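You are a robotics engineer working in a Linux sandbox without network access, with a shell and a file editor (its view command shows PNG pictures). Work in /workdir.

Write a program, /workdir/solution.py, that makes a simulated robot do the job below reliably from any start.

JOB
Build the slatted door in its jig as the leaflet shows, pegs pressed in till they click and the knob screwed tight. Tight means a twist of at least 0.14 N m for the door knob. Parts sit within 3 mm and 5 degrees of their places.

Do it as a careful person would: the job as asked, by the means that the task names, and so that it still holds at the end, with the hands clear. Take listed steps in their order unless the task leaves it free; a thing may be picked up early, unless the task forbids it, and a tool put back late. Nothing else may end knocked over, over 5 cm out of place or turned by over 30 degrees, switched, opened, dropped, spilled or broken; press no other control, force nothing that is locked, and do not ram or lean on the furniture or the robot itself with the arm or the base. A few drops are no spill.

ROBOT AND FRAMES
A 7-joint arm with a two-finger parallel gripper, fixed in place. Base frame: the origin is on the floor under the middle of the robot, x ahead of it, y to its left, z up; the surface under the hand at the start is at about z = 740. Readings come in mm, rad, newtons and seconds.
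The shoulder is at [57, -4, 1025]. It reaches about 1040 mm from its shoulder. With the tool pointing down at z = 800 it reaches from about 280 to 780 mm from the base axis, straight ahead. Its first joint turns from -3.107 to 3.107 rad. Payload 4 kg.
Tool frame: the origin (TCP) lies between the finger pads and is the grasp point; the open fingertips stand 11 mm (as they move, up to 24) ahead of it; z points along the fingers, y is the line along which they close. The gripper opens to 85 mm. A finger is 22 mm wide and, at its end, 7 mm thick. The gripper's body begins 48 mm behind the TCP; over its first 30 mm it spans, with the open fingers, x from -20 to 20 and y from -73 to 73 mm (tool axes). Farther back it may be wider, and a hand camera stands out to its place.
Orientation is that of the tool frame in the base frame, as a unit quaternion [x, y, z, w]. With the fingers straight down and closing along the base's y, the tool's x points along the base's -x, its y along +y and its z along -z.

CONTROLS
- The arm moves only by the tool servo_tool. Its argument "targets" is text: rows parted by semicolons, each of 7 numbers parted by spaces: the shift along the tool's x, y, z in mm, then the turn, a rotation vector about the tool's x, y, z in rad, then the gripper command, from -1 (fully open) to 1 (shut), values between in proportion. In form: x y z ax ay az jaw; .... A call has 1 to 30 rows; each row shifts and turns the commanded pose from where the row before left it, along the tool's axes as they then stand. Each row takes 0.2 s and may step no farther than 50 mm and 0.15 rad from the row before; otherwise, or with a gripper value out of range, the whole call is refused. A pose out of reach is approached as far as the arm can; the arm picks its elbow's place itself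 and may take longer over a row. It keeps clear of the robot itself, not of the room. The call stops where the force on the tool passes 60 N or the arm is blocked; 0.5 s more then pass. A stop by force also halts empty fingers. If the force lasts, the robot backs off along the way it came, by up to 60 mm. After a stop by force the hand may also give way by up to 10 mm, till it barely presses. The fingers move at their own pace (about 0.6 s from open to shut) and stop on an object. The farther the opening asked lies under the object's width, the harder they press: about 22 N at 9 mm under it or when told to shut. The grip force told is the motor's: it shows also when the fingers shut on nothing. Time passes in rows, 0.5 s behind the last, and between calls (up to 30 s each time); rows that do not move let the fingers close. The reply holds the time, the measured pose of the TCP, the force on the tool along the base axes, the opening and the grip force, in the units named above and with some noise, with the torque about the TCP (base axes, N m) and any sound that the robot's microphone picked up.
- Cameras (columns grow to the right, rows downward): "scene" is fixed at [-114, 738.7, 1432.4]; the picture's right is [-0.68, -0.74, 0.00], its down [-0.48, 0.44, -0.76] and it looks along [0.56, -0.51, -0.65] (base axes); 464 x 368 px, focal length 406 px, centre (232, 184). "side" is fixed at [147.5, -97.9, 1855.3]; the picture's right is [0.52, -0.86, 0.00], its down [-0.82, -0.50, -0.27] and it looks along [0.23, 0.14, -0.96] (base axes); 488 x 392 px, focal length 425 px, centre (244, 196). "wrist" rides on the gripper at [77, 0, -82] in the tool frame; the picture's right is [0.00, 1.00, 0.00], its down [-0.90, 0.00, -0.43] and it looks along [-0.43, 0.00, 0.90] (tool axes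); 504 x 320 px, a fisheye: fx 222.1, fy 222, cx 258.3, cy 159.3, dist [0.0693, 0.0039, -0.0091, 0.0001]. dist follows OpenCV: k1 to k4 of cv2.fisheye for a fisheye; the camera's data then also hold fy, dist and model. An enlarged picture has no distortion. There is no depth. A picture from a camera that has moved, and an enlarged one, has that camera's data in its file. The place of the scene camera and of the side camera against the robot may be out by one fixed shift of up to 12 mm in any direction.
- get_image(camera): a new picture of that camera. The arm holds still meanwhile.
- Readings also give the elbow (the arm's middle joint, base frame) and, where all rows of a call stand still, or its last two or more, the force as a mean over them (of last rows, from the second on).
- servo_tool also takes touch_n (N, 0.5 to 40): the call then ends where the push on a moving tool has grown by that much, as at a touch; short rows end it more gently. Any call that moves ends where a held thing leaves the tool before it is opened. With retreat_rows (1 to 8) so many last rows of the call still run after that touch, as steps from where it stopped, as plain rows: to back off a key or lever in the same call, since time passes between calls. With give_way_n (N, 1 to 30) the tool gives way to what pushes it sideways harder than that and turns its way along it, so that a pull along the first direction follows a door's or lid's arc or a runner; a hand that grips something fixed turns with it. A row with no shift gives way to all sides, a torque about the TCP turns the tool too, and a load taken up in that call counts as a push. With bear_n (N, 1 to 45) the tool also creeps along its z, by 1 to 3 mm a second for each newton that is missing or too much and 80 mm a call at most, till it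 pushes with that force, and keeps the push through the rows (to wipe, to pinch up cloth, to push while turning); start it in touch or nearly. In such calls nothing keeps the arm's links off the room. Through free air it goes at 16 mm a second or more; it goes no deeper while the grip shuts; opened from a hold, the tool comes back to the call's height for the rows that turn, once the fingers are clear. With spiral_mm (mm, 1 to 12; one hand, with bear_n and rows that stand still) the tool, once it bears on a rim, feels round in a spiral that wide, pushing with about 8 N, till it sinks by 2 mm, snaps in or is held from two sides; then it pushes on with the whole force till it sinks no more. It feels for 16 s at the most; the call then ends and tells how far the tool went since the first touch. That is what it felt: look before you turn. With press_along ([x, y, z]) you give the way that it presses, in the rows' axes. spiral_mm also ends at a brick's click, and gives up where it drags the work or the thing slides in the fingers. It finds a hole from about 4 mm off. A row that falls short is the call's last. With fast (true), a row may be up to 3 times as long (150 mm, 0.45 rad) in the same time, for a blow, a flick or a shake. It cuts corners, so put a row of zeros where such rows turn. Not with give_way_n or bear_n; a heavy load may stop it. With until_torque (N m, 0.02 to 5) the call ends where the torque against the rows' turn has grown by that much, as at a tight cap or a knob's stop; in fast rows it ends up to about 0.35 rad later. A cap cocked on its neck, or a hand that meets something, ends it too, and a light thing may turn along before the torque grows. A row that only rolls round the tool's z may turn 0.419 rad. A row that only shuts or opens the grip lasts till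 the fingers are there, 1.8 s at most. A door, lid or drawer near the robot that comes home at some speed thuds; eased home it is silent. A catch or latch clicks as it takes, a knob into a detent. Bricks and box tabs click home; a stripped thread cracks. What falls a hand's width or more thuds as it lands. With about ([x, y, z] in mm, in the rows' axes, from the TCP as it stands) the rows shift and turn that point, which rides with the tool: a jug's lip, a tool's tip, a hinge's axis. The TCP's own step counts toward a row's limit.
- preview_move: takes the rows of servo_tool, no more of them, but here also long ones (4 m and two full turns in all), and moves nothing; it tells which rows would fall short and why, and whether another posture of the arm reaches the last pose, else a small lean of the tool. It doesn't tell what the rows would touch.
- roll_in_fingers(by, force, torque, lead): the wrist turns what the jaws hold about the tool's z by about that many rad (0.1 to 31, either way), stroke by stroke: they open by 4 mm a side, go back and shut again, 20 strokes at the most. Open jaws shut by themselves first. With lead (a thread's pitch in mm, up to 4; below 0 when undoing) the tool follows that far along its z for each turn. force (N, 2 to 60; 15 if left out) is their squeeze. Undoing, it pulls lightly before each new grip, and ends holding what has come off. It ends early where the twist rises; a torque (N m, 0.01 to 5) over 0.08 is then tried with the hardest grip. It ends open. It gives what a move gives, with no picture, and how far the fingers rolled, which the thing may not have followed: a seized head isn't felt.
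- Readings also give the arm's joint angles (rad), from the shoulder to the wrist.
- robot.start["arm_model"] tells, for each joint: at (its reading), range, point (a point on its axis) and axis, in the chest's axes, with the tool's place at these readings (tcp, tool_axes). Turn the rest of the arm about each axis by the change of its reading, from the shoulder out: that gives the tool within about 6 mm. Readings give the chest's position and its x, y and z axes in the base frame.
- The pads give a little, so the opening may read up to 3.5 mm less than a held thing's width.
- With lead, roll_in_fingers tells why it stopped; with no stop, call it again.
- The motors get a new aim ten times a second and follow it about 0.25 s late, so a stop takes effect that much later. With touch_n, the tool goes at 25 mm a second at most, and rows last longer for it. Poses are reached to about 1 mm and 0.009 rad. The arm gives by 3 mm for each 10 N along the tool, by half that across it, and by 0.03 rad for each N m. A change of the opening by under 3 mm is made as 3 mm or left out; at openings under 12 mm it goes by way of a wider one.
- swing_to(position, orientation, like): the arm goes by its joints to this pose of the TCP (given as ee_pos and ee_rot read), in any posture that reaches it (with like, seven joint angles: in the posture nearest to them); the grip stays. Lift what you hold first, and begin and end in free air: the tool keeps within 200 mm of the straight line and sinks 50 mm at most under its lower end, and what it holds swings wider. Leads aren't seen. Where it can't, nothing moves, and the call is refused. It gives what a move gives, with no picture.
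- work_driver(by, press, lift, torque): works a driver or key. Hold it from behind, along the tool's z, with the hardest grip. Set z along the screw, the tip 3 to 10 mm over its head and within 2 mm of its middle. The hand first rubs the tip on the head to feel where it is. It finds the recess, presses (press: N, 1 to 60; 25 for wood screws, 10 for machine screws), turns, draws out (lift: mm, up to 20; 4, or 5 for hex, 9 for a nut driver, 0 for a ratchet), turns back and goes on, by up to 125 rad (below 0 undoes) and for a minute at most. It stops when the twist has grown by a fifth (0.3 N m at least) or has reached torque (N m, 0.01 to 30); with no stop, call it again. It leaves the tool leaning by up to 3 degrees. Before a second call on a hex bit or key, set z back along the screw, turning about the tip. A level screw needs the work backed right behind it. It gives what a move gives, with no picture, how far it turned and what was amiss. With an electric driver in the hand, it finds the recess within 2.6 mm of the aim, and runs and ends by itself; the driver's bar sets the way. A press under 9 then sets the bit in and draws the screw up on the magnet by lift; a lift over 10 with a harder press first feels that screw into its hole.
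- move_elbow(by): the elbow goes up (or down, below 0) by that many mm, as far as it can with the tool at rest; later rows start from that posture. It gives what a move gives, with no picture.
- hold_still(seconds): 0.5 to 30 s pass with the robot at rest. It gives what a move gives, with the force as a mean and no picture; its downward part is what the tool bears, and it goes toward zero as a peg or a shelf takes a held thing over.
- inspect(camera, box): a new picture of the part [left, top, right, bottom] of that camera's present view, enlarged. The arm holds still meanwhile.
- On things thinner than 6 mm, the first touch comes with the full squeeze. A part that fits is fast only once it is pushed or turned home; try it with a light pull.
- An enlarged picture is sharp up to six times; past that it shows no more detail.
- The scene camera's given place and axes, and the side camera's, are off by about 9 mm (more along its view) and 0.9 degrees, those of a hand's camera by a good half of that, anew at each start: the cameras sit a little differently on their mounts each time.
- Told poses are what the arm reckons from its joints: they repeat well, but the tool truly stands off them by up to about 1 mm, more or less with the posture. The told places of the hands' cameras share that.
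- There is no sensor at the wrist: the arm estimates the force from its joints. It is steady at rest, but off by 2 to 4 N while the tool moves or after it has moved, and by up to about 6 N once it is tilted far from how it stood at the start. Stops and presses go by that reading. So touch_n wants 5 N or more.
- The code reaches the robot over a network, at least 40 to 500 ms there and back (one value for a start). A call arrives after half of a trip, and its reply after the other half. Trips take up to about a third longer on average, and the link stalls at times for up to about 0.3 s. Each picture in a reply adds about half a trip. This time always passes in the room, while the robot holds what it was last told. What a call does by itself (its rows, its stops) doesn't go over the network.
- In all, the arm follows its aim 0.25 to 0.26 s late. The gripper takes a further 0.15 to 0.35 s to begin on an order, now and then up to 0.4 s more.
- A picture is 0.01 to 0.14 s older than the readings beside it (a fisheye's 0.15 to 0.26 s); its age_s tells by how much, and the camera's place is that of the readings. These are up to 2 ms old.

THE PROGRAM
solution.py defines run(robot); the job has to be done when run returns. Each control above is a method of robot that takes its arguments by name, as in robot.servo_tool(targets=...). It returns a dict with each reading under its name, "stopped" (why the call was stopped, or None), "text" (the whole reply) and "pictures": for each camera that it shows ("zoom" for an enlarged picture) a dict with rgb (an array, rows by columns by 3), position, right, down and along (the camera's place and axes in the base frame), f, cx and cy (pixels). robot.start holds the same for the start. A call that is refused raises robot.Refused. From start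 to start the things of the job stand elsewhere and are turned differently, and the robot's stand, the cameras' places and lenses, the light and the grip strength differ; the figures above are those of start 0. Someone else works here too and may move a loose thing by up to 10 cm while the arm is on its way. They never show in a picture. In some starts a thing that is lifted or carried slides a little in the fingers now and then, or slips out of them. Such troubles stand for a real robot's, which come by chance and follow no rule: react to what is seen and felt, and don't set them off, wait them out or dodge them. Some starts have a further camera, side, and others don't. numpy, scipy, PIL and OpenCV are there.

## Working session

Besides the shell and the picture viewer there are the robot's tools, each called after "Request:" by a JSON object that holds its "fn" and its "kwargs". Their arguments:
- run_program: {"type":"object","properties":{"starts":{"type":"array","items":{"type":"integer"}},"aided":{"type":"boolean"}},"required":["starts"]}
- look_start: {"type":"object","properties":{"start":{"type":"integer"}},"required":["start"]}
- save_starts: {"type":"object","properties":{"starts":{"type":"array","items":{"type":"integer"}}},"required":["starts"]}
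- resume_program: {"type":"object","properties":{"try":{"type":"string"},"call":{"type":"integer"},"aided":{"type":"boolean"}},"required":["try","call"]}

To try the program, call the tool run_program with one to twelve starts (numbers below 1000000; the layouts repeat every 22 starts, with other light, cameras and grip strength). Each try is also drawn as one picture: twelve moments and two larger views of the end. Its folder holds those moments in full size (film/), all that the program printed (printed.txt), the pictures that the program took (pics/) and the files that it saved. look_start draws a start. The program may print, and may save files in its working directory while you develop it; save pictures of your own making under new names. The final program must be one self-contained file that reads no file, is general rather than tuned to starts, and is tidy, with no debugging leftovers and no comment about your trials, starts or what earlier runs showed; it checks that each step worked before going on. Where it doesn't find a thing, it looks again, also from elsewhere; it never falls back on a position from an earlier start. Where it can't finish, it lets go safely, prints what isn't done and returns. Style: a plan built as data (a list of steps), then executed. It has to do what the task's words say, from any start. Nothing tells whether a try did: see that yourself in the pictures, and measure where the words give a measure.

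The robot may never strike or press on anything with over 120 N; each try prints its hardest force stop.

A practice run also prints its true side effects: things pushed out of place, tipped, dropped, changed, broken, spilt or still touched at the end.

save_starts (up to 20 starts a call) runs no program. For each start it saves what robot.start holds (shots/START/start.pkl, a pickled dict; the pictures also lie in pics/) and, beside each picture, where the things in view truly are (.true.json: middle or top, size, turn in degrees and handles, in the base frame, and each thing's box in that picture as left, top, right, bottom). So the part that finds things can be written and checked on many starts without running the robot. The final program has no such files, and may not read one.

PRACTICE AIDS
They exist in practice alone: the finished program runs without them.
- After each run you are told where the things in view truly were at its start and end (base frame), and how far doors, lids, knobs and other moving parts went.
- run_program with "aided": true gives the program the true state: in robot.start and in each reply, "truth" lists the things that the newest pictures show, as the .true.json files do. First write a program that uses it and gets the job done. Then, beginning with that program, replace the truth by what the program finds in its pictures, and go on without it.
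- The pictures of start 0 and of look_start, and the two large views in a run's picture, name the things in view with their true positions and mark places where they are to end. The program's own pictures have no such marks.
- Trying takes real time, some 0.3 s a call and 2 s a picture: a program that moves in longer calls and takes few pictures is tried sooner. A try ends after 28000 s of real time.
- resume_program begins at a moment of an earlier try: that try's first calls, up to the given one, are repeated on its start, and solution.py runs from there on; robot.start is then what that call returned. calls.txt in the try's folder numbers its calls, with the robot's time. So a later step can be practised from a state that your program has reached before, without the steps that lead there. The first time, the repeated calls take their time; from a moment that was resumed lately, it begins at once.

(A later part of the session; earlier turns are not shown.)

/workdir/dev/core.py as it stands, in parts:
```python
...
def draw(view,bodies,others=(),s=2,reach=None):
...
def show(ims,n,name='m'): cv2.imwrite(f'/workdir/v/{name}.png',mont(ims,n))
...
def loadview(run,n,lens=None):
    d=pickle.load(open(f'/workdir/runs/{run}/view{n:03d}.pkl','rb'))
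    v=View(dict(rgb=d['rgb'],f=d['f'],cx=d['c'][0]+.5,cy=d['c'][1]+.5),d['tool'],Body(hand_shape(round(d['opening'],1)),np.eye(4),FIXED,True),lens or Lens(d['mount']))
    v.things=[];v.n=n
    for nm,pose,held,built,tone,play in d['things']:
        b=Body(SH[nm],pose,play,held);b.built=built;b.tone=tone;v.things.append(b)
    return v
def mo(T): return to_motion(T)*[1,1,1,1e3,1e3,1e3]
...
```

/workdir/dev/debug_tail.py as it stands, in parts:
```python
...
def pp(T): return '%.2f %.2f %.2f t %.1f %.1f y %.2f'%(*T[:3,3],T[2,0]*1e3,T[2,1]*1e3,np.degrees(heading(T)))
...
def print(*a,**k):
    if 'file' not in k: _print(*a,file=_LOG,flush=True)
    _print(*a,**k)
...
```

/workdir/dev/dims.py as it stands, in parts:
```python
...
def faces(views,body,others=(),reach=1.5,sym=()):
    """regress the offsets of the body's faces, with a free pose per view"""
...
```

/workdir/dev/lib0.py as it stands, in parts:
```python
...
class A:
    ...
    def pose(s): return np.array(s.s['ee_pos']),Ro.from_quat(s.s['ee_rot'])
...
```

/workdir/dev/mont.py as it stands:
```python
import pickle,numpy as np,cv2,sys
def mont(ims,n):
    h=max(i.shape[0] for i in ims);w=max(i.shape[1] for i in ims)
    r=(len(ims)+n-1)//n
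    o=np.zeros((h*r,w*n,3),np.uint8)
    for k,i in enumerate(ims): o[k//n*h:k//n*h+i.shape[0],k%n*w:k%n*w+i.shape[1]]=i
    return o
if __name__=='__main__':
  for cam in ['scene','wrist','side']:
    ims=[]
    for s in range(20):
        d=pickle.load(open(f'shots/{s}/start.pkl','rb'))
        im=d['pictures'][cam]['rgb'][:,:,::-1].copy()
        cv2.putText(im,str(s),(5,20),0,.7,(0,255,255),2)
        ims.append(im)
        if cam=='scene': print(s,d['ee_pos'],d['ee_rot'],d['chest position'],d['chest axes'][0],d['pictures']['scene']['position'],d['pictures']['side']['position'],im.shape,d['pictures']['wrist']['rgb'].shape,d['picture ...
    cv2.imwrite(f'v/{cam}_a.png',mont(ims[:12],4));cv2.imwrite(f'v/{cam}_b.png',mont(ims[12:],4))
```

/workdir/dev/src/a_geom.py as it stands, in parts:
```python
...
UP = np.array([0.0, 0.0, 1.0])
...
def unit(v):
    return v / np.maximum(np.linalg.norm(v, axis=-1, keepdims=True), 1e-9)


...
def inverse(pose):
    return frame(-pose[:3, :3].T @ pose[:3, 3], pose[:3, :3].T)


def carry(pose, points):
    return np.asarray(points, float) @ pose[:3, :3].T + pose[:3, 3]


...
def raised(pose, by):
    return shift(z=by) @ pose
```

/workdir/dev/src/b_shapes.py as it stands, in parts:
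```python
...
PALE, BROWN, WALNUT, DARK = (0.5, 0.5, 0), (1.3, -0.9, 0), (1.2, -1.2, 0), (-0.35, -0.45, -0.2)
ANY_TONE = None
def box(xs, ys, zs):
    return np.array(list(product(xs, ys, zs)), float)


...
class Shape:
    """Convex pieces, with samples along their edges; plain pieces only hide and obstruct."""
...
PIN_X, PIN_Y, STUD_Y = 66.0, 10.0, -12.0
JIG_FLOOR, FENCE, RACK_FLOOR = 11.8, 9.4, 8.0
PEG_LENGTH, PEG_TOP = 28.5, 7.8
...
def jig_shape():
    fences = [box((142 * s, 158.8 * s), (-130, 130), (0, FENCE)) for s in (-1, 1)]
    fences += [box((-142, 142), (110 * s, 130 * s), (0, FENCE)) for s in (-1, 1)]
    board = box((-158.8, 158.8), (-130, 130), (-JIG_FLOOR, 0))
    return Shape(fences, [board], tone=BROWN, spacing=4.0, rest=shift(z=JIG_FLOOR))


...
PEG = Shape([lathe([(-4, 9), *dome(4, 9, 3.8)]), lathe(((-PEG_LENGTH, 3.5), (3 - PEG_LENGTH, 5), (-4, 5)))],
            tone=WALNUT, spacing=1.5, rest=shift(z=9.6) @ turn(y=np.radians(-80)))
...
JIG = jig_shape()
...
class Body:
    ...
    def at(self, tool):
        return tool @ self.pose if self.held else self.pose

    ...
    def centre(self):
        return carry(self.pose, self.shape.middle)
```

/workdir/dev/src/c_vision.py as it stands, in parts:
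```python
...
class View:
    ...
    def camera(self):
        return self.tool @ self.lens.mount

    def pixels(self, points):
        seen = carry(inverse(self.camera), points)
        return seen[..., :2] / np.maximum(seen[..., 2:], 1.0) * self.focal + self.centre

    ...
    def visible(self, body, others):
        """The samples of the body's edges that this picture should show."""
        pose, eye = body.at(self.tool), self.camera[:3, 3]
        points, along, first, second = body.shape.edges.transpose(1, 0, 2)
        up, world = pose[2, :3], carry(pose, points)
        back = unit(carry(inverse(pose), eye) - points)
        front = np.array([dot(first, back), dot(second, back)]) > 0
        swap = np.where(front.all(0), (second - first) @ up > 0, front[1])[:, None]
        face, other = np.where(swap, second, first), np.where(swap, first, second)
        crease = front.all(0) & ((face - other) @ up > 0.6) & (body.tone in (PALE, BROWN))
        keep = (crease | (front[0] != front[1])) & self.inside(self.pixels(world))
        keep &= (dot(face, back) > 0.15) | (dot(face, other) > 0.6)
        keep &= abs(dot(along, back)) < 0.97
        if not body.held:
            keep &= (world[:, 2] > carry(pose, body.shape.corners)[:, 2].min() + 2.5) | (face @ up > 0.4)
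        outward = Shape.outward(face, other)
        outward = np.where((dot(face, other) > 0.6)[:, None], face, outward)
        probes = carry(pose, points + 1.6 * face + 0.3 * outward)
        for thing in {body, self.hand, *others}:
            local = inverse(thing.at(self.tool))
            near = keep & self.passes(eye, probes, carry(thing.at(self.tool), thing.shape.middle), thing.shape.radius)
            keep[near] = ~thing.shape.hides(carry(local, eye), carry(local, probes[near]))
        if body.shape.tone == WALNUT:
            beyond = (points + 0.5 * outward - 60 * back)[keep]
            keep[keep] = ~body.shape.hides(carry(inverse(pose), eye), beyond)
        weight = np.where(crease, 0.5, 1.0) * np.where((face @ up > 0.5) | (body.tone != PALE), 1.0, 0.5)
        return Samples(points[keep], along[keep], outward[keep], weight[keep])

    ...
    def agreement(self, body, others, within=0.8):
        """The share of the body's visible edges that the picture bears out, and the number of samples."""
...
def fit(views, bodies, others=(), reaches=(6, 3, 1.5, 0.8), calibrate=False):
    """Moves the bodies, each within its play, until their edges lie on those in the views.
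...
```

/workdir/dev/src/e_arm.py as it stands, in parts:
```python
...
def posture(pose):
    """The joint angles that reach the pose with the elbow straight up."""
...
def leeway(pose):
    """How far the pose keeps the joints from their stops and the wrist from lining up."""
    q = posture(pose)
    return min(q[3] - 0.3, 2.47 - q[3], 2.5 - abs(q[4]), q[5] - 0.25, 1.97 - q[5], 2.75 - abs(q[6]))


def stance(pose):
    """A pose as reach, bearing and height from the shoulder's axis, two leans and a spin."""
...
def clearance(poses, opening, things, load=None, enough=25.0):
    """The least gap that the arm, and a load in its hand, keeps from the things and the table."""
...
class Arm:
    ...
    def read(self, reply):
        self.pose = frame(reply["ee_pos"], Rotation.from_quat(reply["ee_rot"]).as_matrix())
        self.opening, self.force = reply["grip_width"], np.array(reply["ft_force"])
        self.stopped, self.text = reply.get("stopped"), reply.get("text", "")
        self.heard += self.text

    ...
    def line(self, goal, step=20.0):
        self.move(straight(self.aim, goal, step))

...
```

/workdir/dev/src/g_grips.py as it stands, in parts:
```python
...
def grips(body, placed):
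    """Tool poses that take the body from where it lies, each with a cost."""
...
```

```bash
cd /workdir; cat > dev/w4.py <<'E'
exec(open('/workdir/dev/dims.py').read())
for run in ('013_start0','013_start1','013_start6'):
    vs=[];n=6
    while n<45:
        v=loadview(run,n);n+=1
        j=[b for b in v.things if b.shape is JIG][0]
        if len(v.visible(j,v.things).points)>60 and v.size[0]==504: vs.append(v)
    j.play=(2,2,.01,1e-4,1e-4,.005);th=vs[-1].things
    vs=vs[:16]
    fit(vs,[j],[b for b in th if b.built],(3,2,1));print(run,len(vs),pp(j.pose))
    for v in vs: v.tool=v.told
    faces(vs,j,[b for b in th if b.built and b is not j],2.0)
E
python3 dev/w4.py
```

```text
Traceback (most recent call last):
  File "/workdir/dev/w4.py", line 5, in <module>
    v=loadview(run,n);n+=1
  File "<string>", line 31, in loadview
FileNotFoundError: [Errno 2] No such file or directory: '/workdir/runs/013_start0/view035.pkl'
```

```bash
cd /workdir; sed -i 's/while n<45/while n<35/' dev/w4.py; python3 dev/w4.py
```

```text
013_start0 12 432.91 45.49 751.80 | tilt 0.0 -0.0 mrad yaw -89.93
[-1.0, 0.0, 0.0] 158.8 -> 158.73 +- 0.15
[0.0, -1.0, 0.0] -110.0 -> -108.55 +- 0.72
[0.0, -1.0, 0.0] 130.0 -> 130.06 +- 0.24
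[0.0, 0.0, 1.0] 9.4 -> 9.97 +- 0.29
[0.0, 1.0, 0.0] 130.0 -> 130.17 +- 0.21
[1.0, 0.0, 0.0] -142.0 -> -142.39 +- 0.20
[1.0, 0.0, 0.0] 158.8 -> 159.59 +- 0.36
013_start1 8 431.58 -105.68 751.80 | tilt 0.0 -0.0 mrad yaw -90.09
[-1.0, 0.0, 0.0] 158.8 -> 158.55 +- 0.22
[0.0, -1.0, 0.0] 130.0 -> 129.78 +- 0.23
[0.0, 0.0, 1.0] 9.4 -> 9.91 +- 0.33
[0.0, 1.0, 0.0] -110.0 -> -109.82 +- 2.79
[0.0, 1.0, 0.0] 130.0 -> 129.82 +- 0.36
[1.0, 0.0, 0.0] -142.0 -> -141.95 +- 0.24
[1.0, 0.0, 0.0] 158.8 -> 158.24 +- 0.38
013_start6 6 433.17 -4.83 751.80 | tilt -0.0 -0.0 mrad yaw -90.01
[-1.0, 0.0, 0.0] -142.0 -> -142.00 +- 3.00
[-1.0, 0.0, 0.0] 158.8 -> 158.81 +- 0.26
[0.0, -1.0, 0.0] 130.0 -> 129.77 +- 0.27
[0.0, 0.0, 1.0] 9.4 -> 10.07 +- 0.34
[0.0, 1.0, 0.0] 130.0 -> 129.86 +- 0.37
[1.0, 0.0, 0.0] -142.0 -> -142.42 +- 0.32
[1.0, 0.0, 0.0] 158.8 -> 159.02 +- 0.37
```

```bash
cd /workdir; cat > dev/w5.py <<'E'
exec(open('/workdir/dev/core.py').read())
ims=[]
for run,n,c in (('013_start0',33,(280,210)),('013_start0',9,(280,390)),('013_start0',13,(280,390)),('013_start6',50,(230,200))):
    v=loadview(run,n);th=v.things;bs=[b for b in th if b.built]
    for b in bs: b.play=(3,3,.1,.001,.001,.01)
    fit([v],bs,th,(4,2,1,.6))
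    im=draw(v,bs,th,s=5);ims.append(im[c[1]*5-200:c[1]*5+200,c[0]*5-300:c[0]*5+300])
show(ims,2)
E
python3 dev/w5.py
```

```text
(no output)
```

View /workdir/v/m.png

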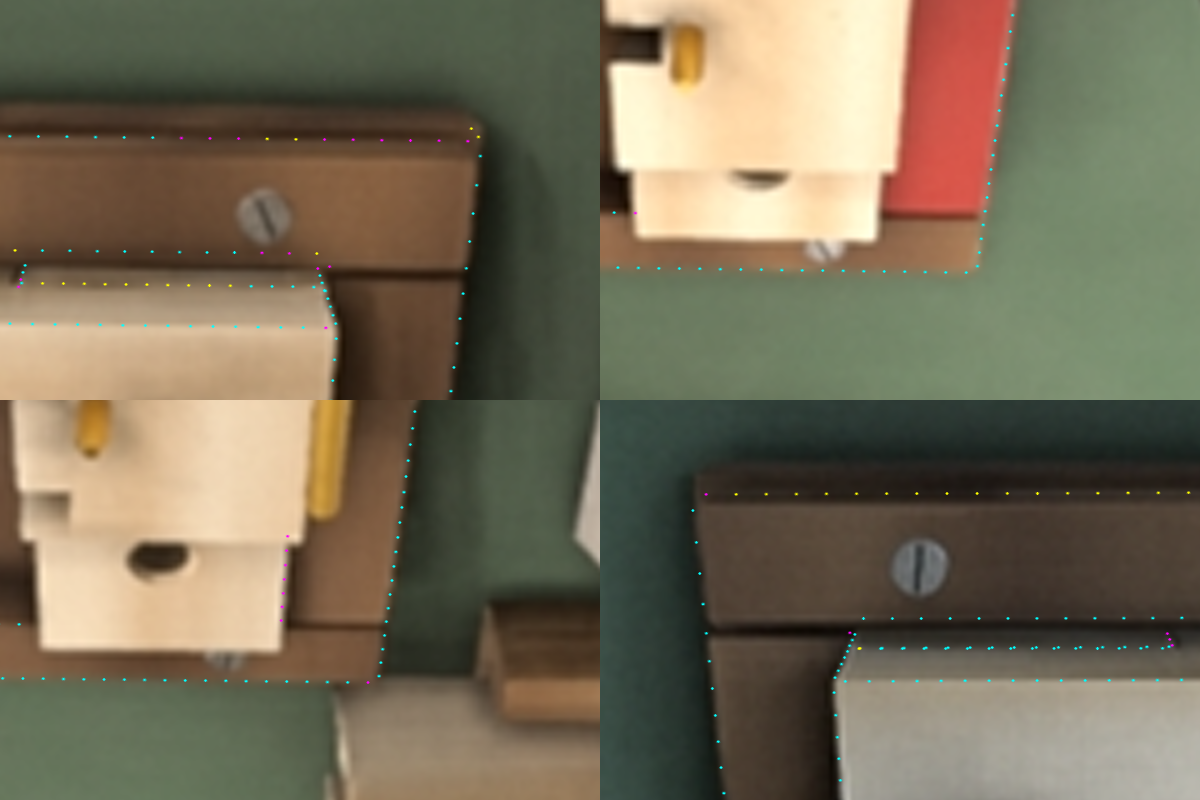

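```bash
cd /workdir; python3 - <<'E'
p='/workdir/dev/src/b_shapes.py';s=open(p).read()
s=s.replace("box((142 * s, 158.8 * s), (-130, 130), (0, FENCE))","box((142 * s, 158 * s), (-130, 130), (0, FENCE))")
s=s.replace("""    board = box((-158.8, 158.8), (-130, 130), (-JIG_FLOOR, 0))
    return Shape(fences, [board], tone=BROWN""","""    board = box((-162, 162), (-130, 130), (-JIG_FLOOR, 0))
    return Shape([*fences, board], tone=BROWN""")
s=s.replace("JIG_FLOOR, FENCE, RACK_FLOOR = 11.8, 9.4, 8.0","JIG_FLOOR, FENCE, RACK_FLOOR = 12.0, 10.0, 8.0")
open(p,'w').write(s)
E
sed -i 's/^    j.play=/    j.pose[2,3]=752;j.play=/' dev/w4.py; python3 dev/w4.py; python3 dev/w5.py
```

```text
013_start0 16 432.80 45.28 752.00 | tilt 0.0 -0.0 mrad yaw -89.95
[-1.0, 0.0, 0.0] 158.0 -> 158.70 +- 0.12
[-1.0, 0.0, 0.0] 162.0 -> 158.63 +- 0.18
[0.0, -1.0, 0.0] -110.0 -> -108.38 +- 0.62
[0.0, -1.0, 0.0] 130.0 -> 129.94 +- 0.23
[0.0, 0.0, 1.0] 0.0 -> 10.06 +- 0.54
[0.0, 0.0, 1.0] 10.0 -> 9.78 +- 0.24
[0.0, 1.0, 0.0] 130.0 -> 130.07 +- 0.20
[1.0, 0.0, 0.0] -142.0 -> -142.14 +- 0.19
[1.0, 0.0, 0.0] 158.0 -> 159.17 +- 0.27
[1.0, 0.0, 0.0] 162.0 -> 159.14 +- 0.32
013_start1 11 431.91 -105.53 752.00 | tilt 0.0 0.0 mrad yaw -90.11
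[-1.0, 0.0, 0.0] 158.0 -> 158.46 +- 0.17
[-1.0, 0.0, 0.0] 162.0 -> 158.62 +- 0.32
[0.0, -1.0, 0.0] 130.0 -> 130.17 +- 0.22
[0.0, 0.0, 1.0] 0.0 -> 9.17 +- 0.90
[0.0, 0.0, 1.0] 10.0 -> 9.58 +- 0.29
[0.0, 1.0, 0.0] -110.0 -> -109.31 +- 1.65
[0.0, 1.0, 0.0] 130.0 -> 129.56 +- 0.36
[1.0, 0.0, 0.0] -142.0 -> -141.84 +- 0.21
[1.0, 0.0, 0.0] 158.0 -> 158.38 +- 0.28
[1.0, 0.0, 0.0] 162.0 -> 158.58 +- 0.44
013_start6 12 433.54 -4.52 752.00 | tilt -0.0 0.0 mrad yaw -90.02
[-1.0, 0.0, 0.0] 158.0 -> 158.47 +- 0.16
[-1.0, 0.0, 0.0] 162.0 -> 158.57 +- 0.33
[0.0, -1.0, 0.0] 130.0 -> 130.21 +- 0.27
[0.0, 0.0, 1.0] 0.0 -> 9.61 +- 0.73
[0.0, 0.0, 1.0] 10.0 -> 9.67 +- 0.25
[0.0, 1.0, 0.0] 130.0 -> 129.54 +- 0.36
[1.0, 0.0, 0.0] -142.0 -> -142.01 +- 0.25
[1.0, 0.0, 0.0] 158.0 -> 159.31 +- 0.26
[1.0, 0.0, 0.0] 162.0 -> 159.42 +- 0.36
```

View /workdir/v/m.png

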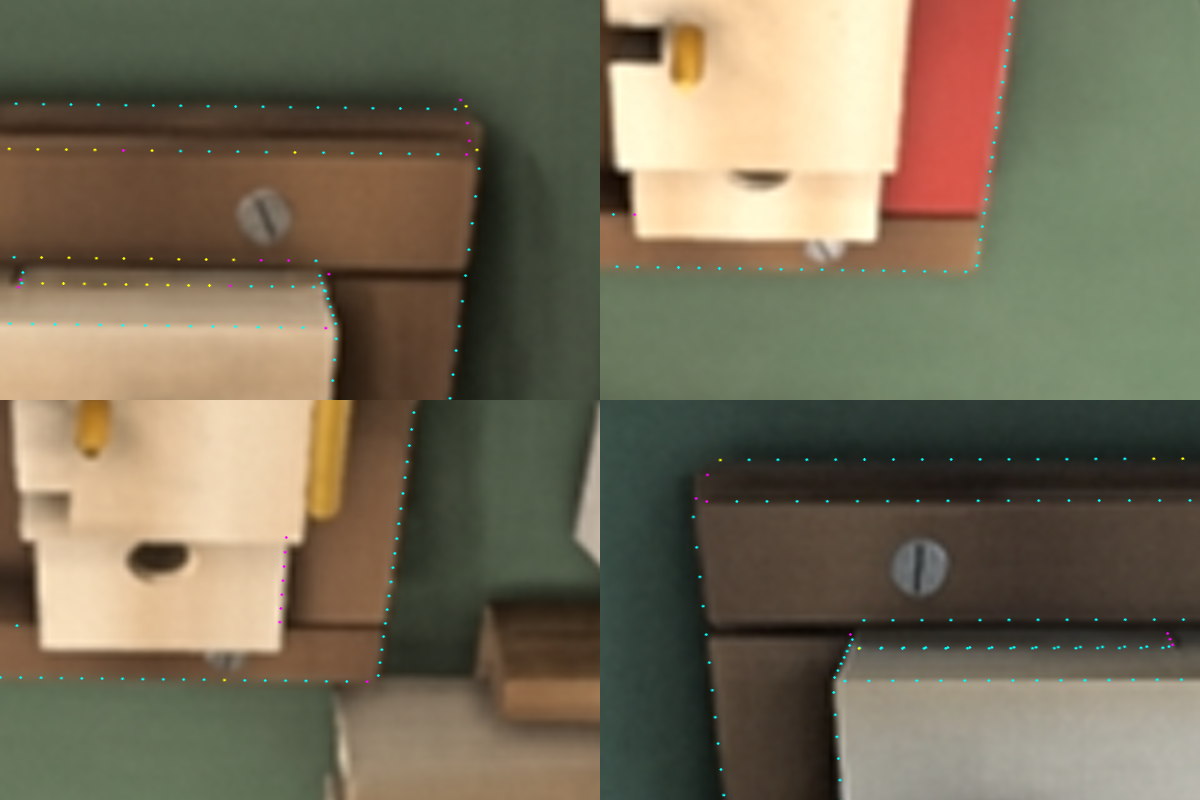

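```bash
cd /workdir; python3 - <<'E'
p='/workdir/dev/src/b_shapes.py';s=open(p).read()
s=s.replace("box((142 * s, 158 * s), (-130, 130), (0, FENCE))","box((142 * s, 158.4 * s), (-130, 130), (0, FENCE))")
s=s.replace("""    board = box((-162, 162), (-130, 130), (-JIG_FLOOR, 0))
    return Shape([*fences, board], tone=BROWN""","""    board = box((-158.4, 158.4), (-130, 130), (-JIG_FLOOR, 0))
    return Shape(fences, [board], tone=BROWN""")
open(p,'w').write(s)
p='/workdir/dev/src/c_vision.py';s=open(p).read()
s=s.replace("& (body.tone in (PALE, BROWN))","& (body.tone == PALE)")
open(p,'w').write(s)
E
cat > dev/w6.py <<'E'
exec(open('/workdir/dev/core.py').read())
ims=[]
for a in sys.argv[1:]:
    run,n=a.split(':');v=loadview(run,int(n));b=[b for b in v.things if b.held][0];b.tone=ANY_TONE if b.tone==WALNUT else b.tone
    print(a,v.size,mo(b.pose),v.agreement(b,v.things,.5))
    ims.append(cv2.resize(draw(v,[b],v.things,s=2),(500,500),interpolation=cv2.INTER_AREA))
show(ims,3)
E
python3 dev/w6.py 013_start6:23 013_start6:25 013_start6:34 013_start1:29 013_start1:31 013_start0:23 013_start0:25 013_start0:30 013_start6:38
```

```text
013_start6:23 [504 504] [   -4.51     0.      19.56 -2919.56    -0.    1160.08] (np.float64(0.6601074304501331), 66)
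013_start6:25 [504 504] [   -2.45    -0.32    19.55  2800.55    -1.09 -1423.52] (np.float64(0.5650633828540366), 55)
013_start6:34 [504 504] [   -5.23    -0.13    22.86 -2800.73     5.61  1413.01] (np.float64(0.8343574797345258), 44)
013_start1:29 [504 504] [   -5.98     0.      18.44  2382.54 -1375.55  -732.01] (np.float64(0.84375), 64)
013_start1:31 [504 504] [   -8.12     0.03    22.2   2276.62 -1314.65  -890.5 ] (np.float64(0.894308381390619), 44)
013_start0:23 [504 504] [   -4.51     0.      19.56  2919.51    -0.01 -1160.2 ] (np.float64(0.6244361037467363), 68)
013_start0:25 [504 504] [   -4.23    -0.44    19.82 -2919.07     0.33  1159.97] (np.float64(0.7178422712531124), 41)
013_start0:30 [504 504] [   5.98    0.     18.44 1879.48 1880.93  579.77] (np.float64(0.3796957655086704), 36)
013_start6:38 [504 504] [   5.98   -0.     18.44 1881.5  1881.48  578.43] (np.float64(0.12097481960607773), 36)
```

View /workdir/v/m.png

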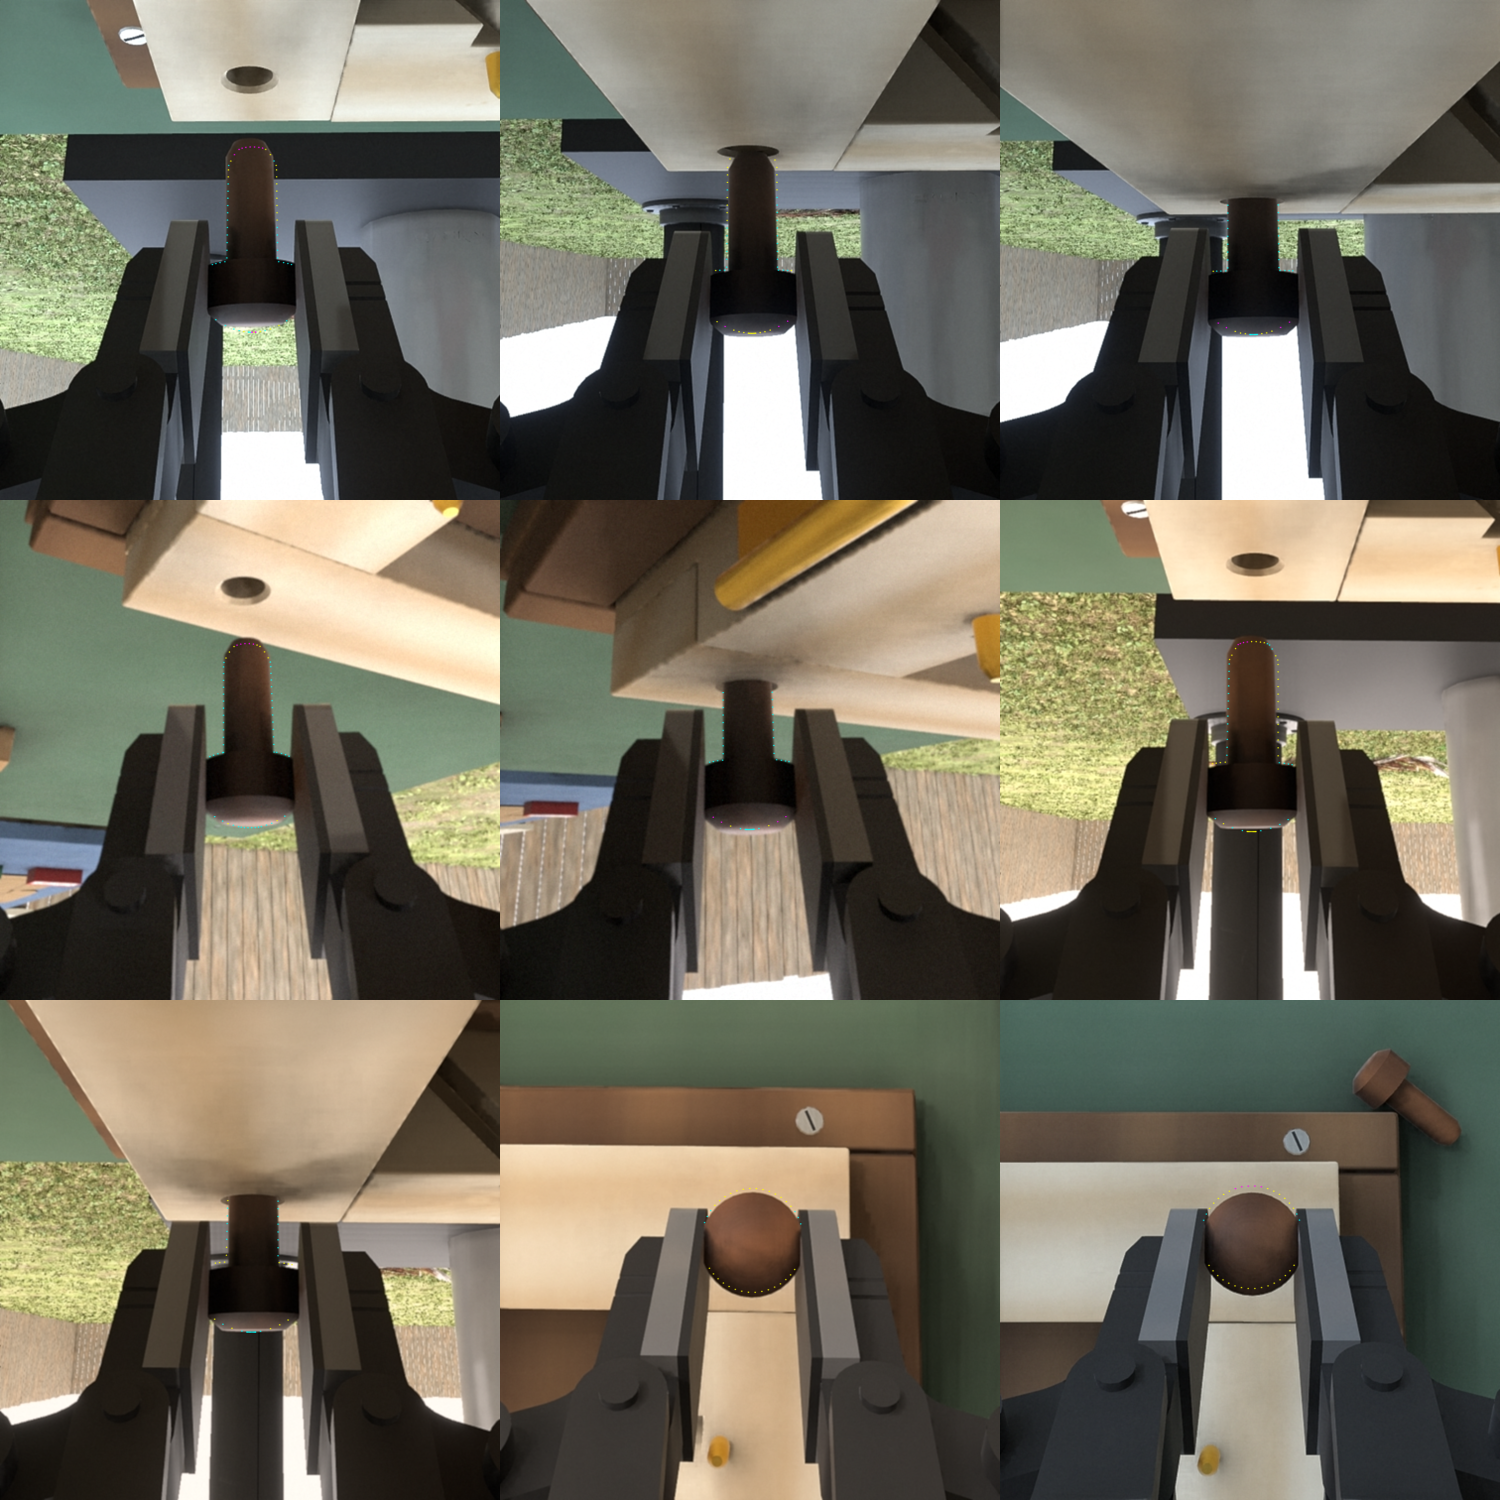

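```bash
cd /workdir; cat > dev/w7.py <<'E'
exec(open('/workdir/dev/core.py').read())
from scipy.optimize import minimize
vs=[]
for run,n in (('013_start6',23),('013_start1',29),('013_start0',23),('013_start1',23)):
    v=loadview(run,n);b=[b for b in v.things if b.held][0];vs.append((v,b))
# warp each view into the peg's own axial plane
ims=[]
for v,b in vs:
    P=b.at(v.tool);eye=carry(inverse(P),v.camera[:3,3]);s=unit(np.cross(UP,eye))
    z,r=np.mgrid[12:-34:-.05,-12:12:.05]
    pts=carry(P,z[...,None]*UP+r[...,None]*s);px=v.pixels(pts).astype(np.float32)
    im=cv2.remap(v.rgb,px,None,cv2.INTER_CUBIC);im=(255*(im.clip(0,255)/255)**.6).astype(np.uint8)[:,:,::-1].copy()
    for zz in range(-32,12,4): cv2.line(im,(0,int((12-zz)*20)),(40,int((12-zz)*20)),(0,255,255));cv2.putText(im,str(zz),(42,int((12-zz)*20)+4),0,.4,(0,255,255))
    for rr in (-9,-5,5,9): cv2.line(im,(int((12+rr)*20),0),(int((12+rr)*20),919),(255,255,0))
    print(eye,np.degrees(np.arctan2(eye[2],np.hypot(*eye[:2]))));ims.append(im)
show(ims[:3],3)
E
python3 dev/w7.py; cat > dev/w8.py <<'E'
exec(open('/workdir/dev/core.py').read())
for run,n in (('013_start0',34),('013_start6',51)):
    th=loadview(run,n).things
    for b in th:
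        if b.shape is PEG and not b.built and b.centre[2]<760:
            print(run,pp(b.pose),b.pose[:3,2])
            for tool,cost in grips(b,False):
                way=[raised(tool,h) for h in (0,10,25,55)];e=min(leeway(way[0]),leeway(way[-1]))
                if e>-.35: print(stance(tool)[3:],posture(way[-1]),'%.2f'%e,'%.1f'%clearance(way,26,[t for t in th if t is not b],enough=5))
E
python3 dev/w8.py
```

```text
[121.15  -1.36  19.5 ] 9.141022285749644
[ 60.99 -99.81  28.93] 13.894152294576573
[133.37  -0.39  12.58] 5.387044762336244
[  62.19 -101.89   -5.9 ] -2.8286161892495914
013_start0 675.66 558.85 749.64 | tilt 984.8 0.0 mrad yaw -56.07 [-0.55  0.82  0.17]
[ 0.95 -0.13  1.44] [ 0.42  1.6   0.    0.   -0.95  1.69 -1.44] -0.30 -77.3
[ 0.79 -0.11  1.44] [ 0.46  1.56  0.    0.   -0.8   1.68 -1.49] -0.30 -56.9
[ 0.63 -0.09  1.44] [ 0.5   1.51  0.    0.   -0.64  1.67 -1.53] -0.30 -26.5
[ 0.48 -0.07  1.43] [ 0.56  1.48  0.    0.   -0.48  1.67 -1.58] -0.30 3.2
[ 0.32 -0.04  1.43] [ 0.61  1.46  0.    0.   -0.32  1.67 -1.63] -0.30 4.3
[ 0.16 -0.02  1.43] [ 0.68  1.45  0.    0.   -0.16  1.68 -1.67] -0.30 3.6
[ 0.   -0.    1.43] [ 0.74  1.44  0.    0.   -0.    1.7  -1.72] -0.30 2.8
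[-0.16  0.02  1.42] [ 0.8   1.45  0.    0.    0.16  1.72 -1.75] -0.30 3.6
[-0.32  0.05  1.42] [ 0.86  1.46  0.    0.    0.31  1.76 -1.79] -0.30 4.4
[-0.47  0.07  1.42] [ 0.91  1.49  0.    0.    0.47  1.79 -1.82] -0.30 4.8
[-0.63  0.1   1.42] [ 0.96  1.52  0.    0.    0.62  1.83 -1.84] -0.30 5.0
[-0.79  0.12  1.42] [ 1.    1.56  0.    0.    0.76  1.87 -1.85] -0.30 5.0
[-0.95  0.15  1.41] [ 1.03  1.6   0.    0.    0.9   1.91 -1.86] -0.30 4.7
[-0.95  0.15  4.56] [1.03 1.6  0.   0.   0.9  1.91 1.28] -0.30 -11.1
[-0.79  0.12  4.56] [1.   1.56 0.   0.   0.76 1.87 1.29] -0.30 5.0
[-0.63  0.1   4.56] [0.96 1.52 0.   0.   0.62 1.83 1.31] -0.30 5.0
[-0.47  0.07  4.56] [0.91 1.49 0.   0.   0.47 1.79 1.33] -0.30 4.7
[-0.32  0.05  4.56] [0.86 1.46 0.   0.   0.31 1.76 1.35] -0.30 4.3
[-0.16  0.02  4.56] [0.8  1.45 0.   0.   0.16 1.72 1.39] -0.30 3.6
[-0.    0.    4.57] [0.74 1.44 0.   0.   0.   1.7  1.43] -0.30 2.8
[ 0.16 -0.02  4.57] [ 0.68  1.45  0.    0.   -0.16  1.68  1.47] -0.30 3.6
[ 0.32 -0.04  4.57] [ 0.61  1.46  0.    0.   -0.32  1.67  1.52] -0.30 4.4
[ 0.48 -0.07  4.58] [ 0.56  1.48  0.    0.   -0.48  1.67  1.56] -0.30 3.2
[ 0.63 -0.09  4.58] [ 0.5   1.51  0.    0.   -0.64  1.67  1.61] -0.30 -26.5
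[ 0.79 -0.11  4.58] [ 0.46  1.56  0.    0.   -0.8   1.68  1.65] -0.30 -56.9
[ 0.95 -0.13  4.58] [ 0.42  1.6   0.    0.   -0.95  1.69  1.7 ] -0.30 -77.3
013_start0 645.85 383.25 749.61 | tilt 984.8 -0.0 mrad yaw -85.19 [-0.08  0.98  0.17]
[ 0.85 -0.45  1.09] [ 0.2   1.14  0.    1.15 -1.14  1.11 -1.  ] 0.82 -64.7
[ 0.71 -0.37  1.09] [ 0.25  1.08  0.    1.13 -0.96  1.04 -1.17] 0.74 -64.5
[ 0.57 -0.3   1.09] [ 0.31  1.04  0.    1.08 -0.76  1.01 -1.38] 0.69 -58.9
[ 0.42 -0.22  1.08] [ 0.37  1.04  0.    1.   -0.54  1.03 -1.59] 0.69 -47.1
[ 0.28 -0.15  1.08] [ 0.44  1.05  0.    0.9  -0.34  1.1  -1.79] 0.60 -40.2
[ 0.14 -0.08  1.08] [ 0.51  1.1   0.    0.75 -0.15  1.23 -1.95] 0.45 -31.6
[ 0.   -0.    1.08] [ 0.58  1.19  0.    0.55 -0.    1.4  -2.07] 0.25 -23.9
[-0.14  0.08  1.07] [ 0.64  1.37  0.    0.14  0.14  1.71 -2.11] -0.16 -15.4
[-0.28  0.15  1.07] [ 0.7   1.45  0.    0.    0.27  1.87 -2.13] -0.30 -7.4
[-0.42  0.23  1.07] [ 0.75  1.48  0.    0.    0.4   1.95 -2.14] -0.30 4.8
[-0.56  0.31  1.07] [ 0.79  1.51  0.    0.    0.53  2.02 -2.14] -0.30 4.9
[-0.7   0.39  1.06] [ 0.83  1.56  0.    0.    0.65  2.09 -2.13] -0.30 5.0
[-0.84  0.47  1.06] [ 0.85  1.6   0.    0.    0.78  2.15 -2.11] -0.30 1.5
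[-0.84  0.47  4.2 ] [0.85 1.6  0.   0.   0.78 2.15 1.04] -0.30 -11.2
[-0.7   0.39  4.21] [0.83 1.56 0.   0.   0.65 2.09 1.01] -0.30 5.0
[-0.56  0.31  4.21] [0.79 1.51 0.   0.   0.53 2.02 1.  ] -0.30 4.9
[-0.42  0.23  4.21] [0.75 1.48 0.   0.   0.4  1.95 1.  ] -0.30 4.7
[-0.28  0.15  4.21] [0.7  1.45 0.   0.   0.27 1.87 1.01] -0.30 4.3
[-0.14  0.08  4.21] [0.64 1.37 0.   0.14 0.14 1.71 1.03] -0.16 3.6
[-0.    0.    4.22] [0.58 1.19 0.   0.55 0.   1.4  1.08] 0.25 -6.3
[ 0.14 -0.08  4.22] [ 0.51  1.1   0.    0.75 -0.15  1.23  1.19] 0.45 -12.2
[ 0.28 -0.15  4.22] [ 0.44  1.05  0.    0.9  -0.34  1.1   1.35] 0.60 -19.7
[ 0.42 -0.22  4.23] [ 0.37  1.04  0.    1.   -0.54  1.03  1.55] 0.69 -28.5
[ 0.57 -0.3   4.23] [ 0.31  1.04  0.    1.08 -0.76  1.01  1.76] 0.69 -38.3
[ 0.71 -0.37  4.23] [ 0.25  1.08  0.    1.13 -0.96  1.04  1.97] 0.70 -49.1
[ 0.85 -0.45  4.23] [ 0.2   1.14  0.    1.15 -1.14  1.11  2.14] 0.53 -54.9
013_start6 561.08 166.96 749.88 | tilt 984.8 -0.0 mrad yaw -38.29 [-0.77  0.61  0.17]
[0.79 0.54 2.17] [ 0.    1.38  0.    0.54 -0.59  1.99 -0.69] -0.02 -49.0
[0.66 0.45 2.17] [ 0.03  1.23  0.    0.77 -0.49  1.79 -0.65] 0.18 -25.8
[0.53 0.36 2.16] [ 0.07  1.1   0.    0.95 -0.42  1.59 -0.64] 0.38 -4.3
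[0.4  0.27 2.16] [ 0.12  0.99  0.    1.11 -0.34  1.4  -0.67] 0.57 -5.0
[0.27 0.18 2.16] [ 0.18  0.89  0.    1.26 -0.25  1.22 -0.73] 0.75 -5.1
[0.13 0.09 2.16] [ 0.24  0.81  0.    1.39 -0.15  1.04 -0.83] 0.67 -5.1
[0.   0.   2.15] [ 0.32  0.75  0.    1.52 -0.    0.87 -0.99] 0.50 -4.4
[-0.13 -0.09  2.15] [ 0.41  0.71  0.    1.62  0.21  0.75 -1.22] 0.37 -5.8
[-0.27 -0.17  2.14] [ 0.5   0.69  0.    1.71  0.48  0.67 -1.54] 0.31 -4.8
[-0.4  -0.26  2.14] [ 0.6   0.7   0.    1.78  0.79  0.66 -1.9 ] 0.33 -4.5
[-0.54 -0.34  2.14] [ 0.69  0.74  0.    1.84  1.06  0.73 -2.23] 0.34 -4.8
[-0.68 -0.43  2.14] [ 0.77  0.8   0.    1.87  1.25  0.85 -2.49] 0.10 -4.9
[-0.81 -0.51  2.14] [ 0.84  0.89  0.    1.88  1.37  0.99 -2.69] -0.06 -5.1
[-0.81 -0.51  5.28] [0.84 0.89 0.   1.88 1.37 0.99 0.46] 0.59 -10.9
[-0.68 -0.43  5.28] [0.77 0.8  0.   1.87 1.25 0.85 0.65] 0.56 -4.7
[-0.54 -0.34  5.28] [0.69 0.74 0.   1.84 1.06 0.73 0.91] 0.43 -4.3
[-0.4  -0.26  5.28] [0.6  0.7  0.   1.78 0.79 0.66 1.24] 0.33 -5.0
[-0.27 -0.17  5.29] [0.5  0.69 0.   1.71 0.48 0.67 1.6 ] 0.31 -4.6
[-0.13 -0.09  5.29] [0.41 0.71 0.   1.62 0.21 0.75 1.92] 0.37 -5.9
[-0.   -0.    5.29] [0.32 0.75 0.   1.52 0.   0.87 2.15] 0.50 -4.1
[0.13 0.09 5.3 ] [ 0.24  0.81  0.    1.39 -0.15  1.04  2.31] 0.42 -5.1
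[0.27 0.18 5.3 ] [ 0.18  0.89  0.    1.26 -0.25  1.22  2.41] 0.31 -4.8
[0.4  0.27 5.3 ] [ 0.12  0.99  0.    1.11 -0.34  1.4   2.47] 0.24 -4.3
[0.53 0.36 5.31] [ 0.07  1.1   0.    0.95 -0.42  1.59  2.5 ] 0.22 -4.8
[0.66 0.45 5.31] [ 0.03  1.23  0.    0.77 -0.49  1.79  2.49] 0.18 -7.3
[0.79 0.54 5.31] [ 0.    1.38  0.    0.54 -0.59  1.99  2.45] -0.02 -48.6
```

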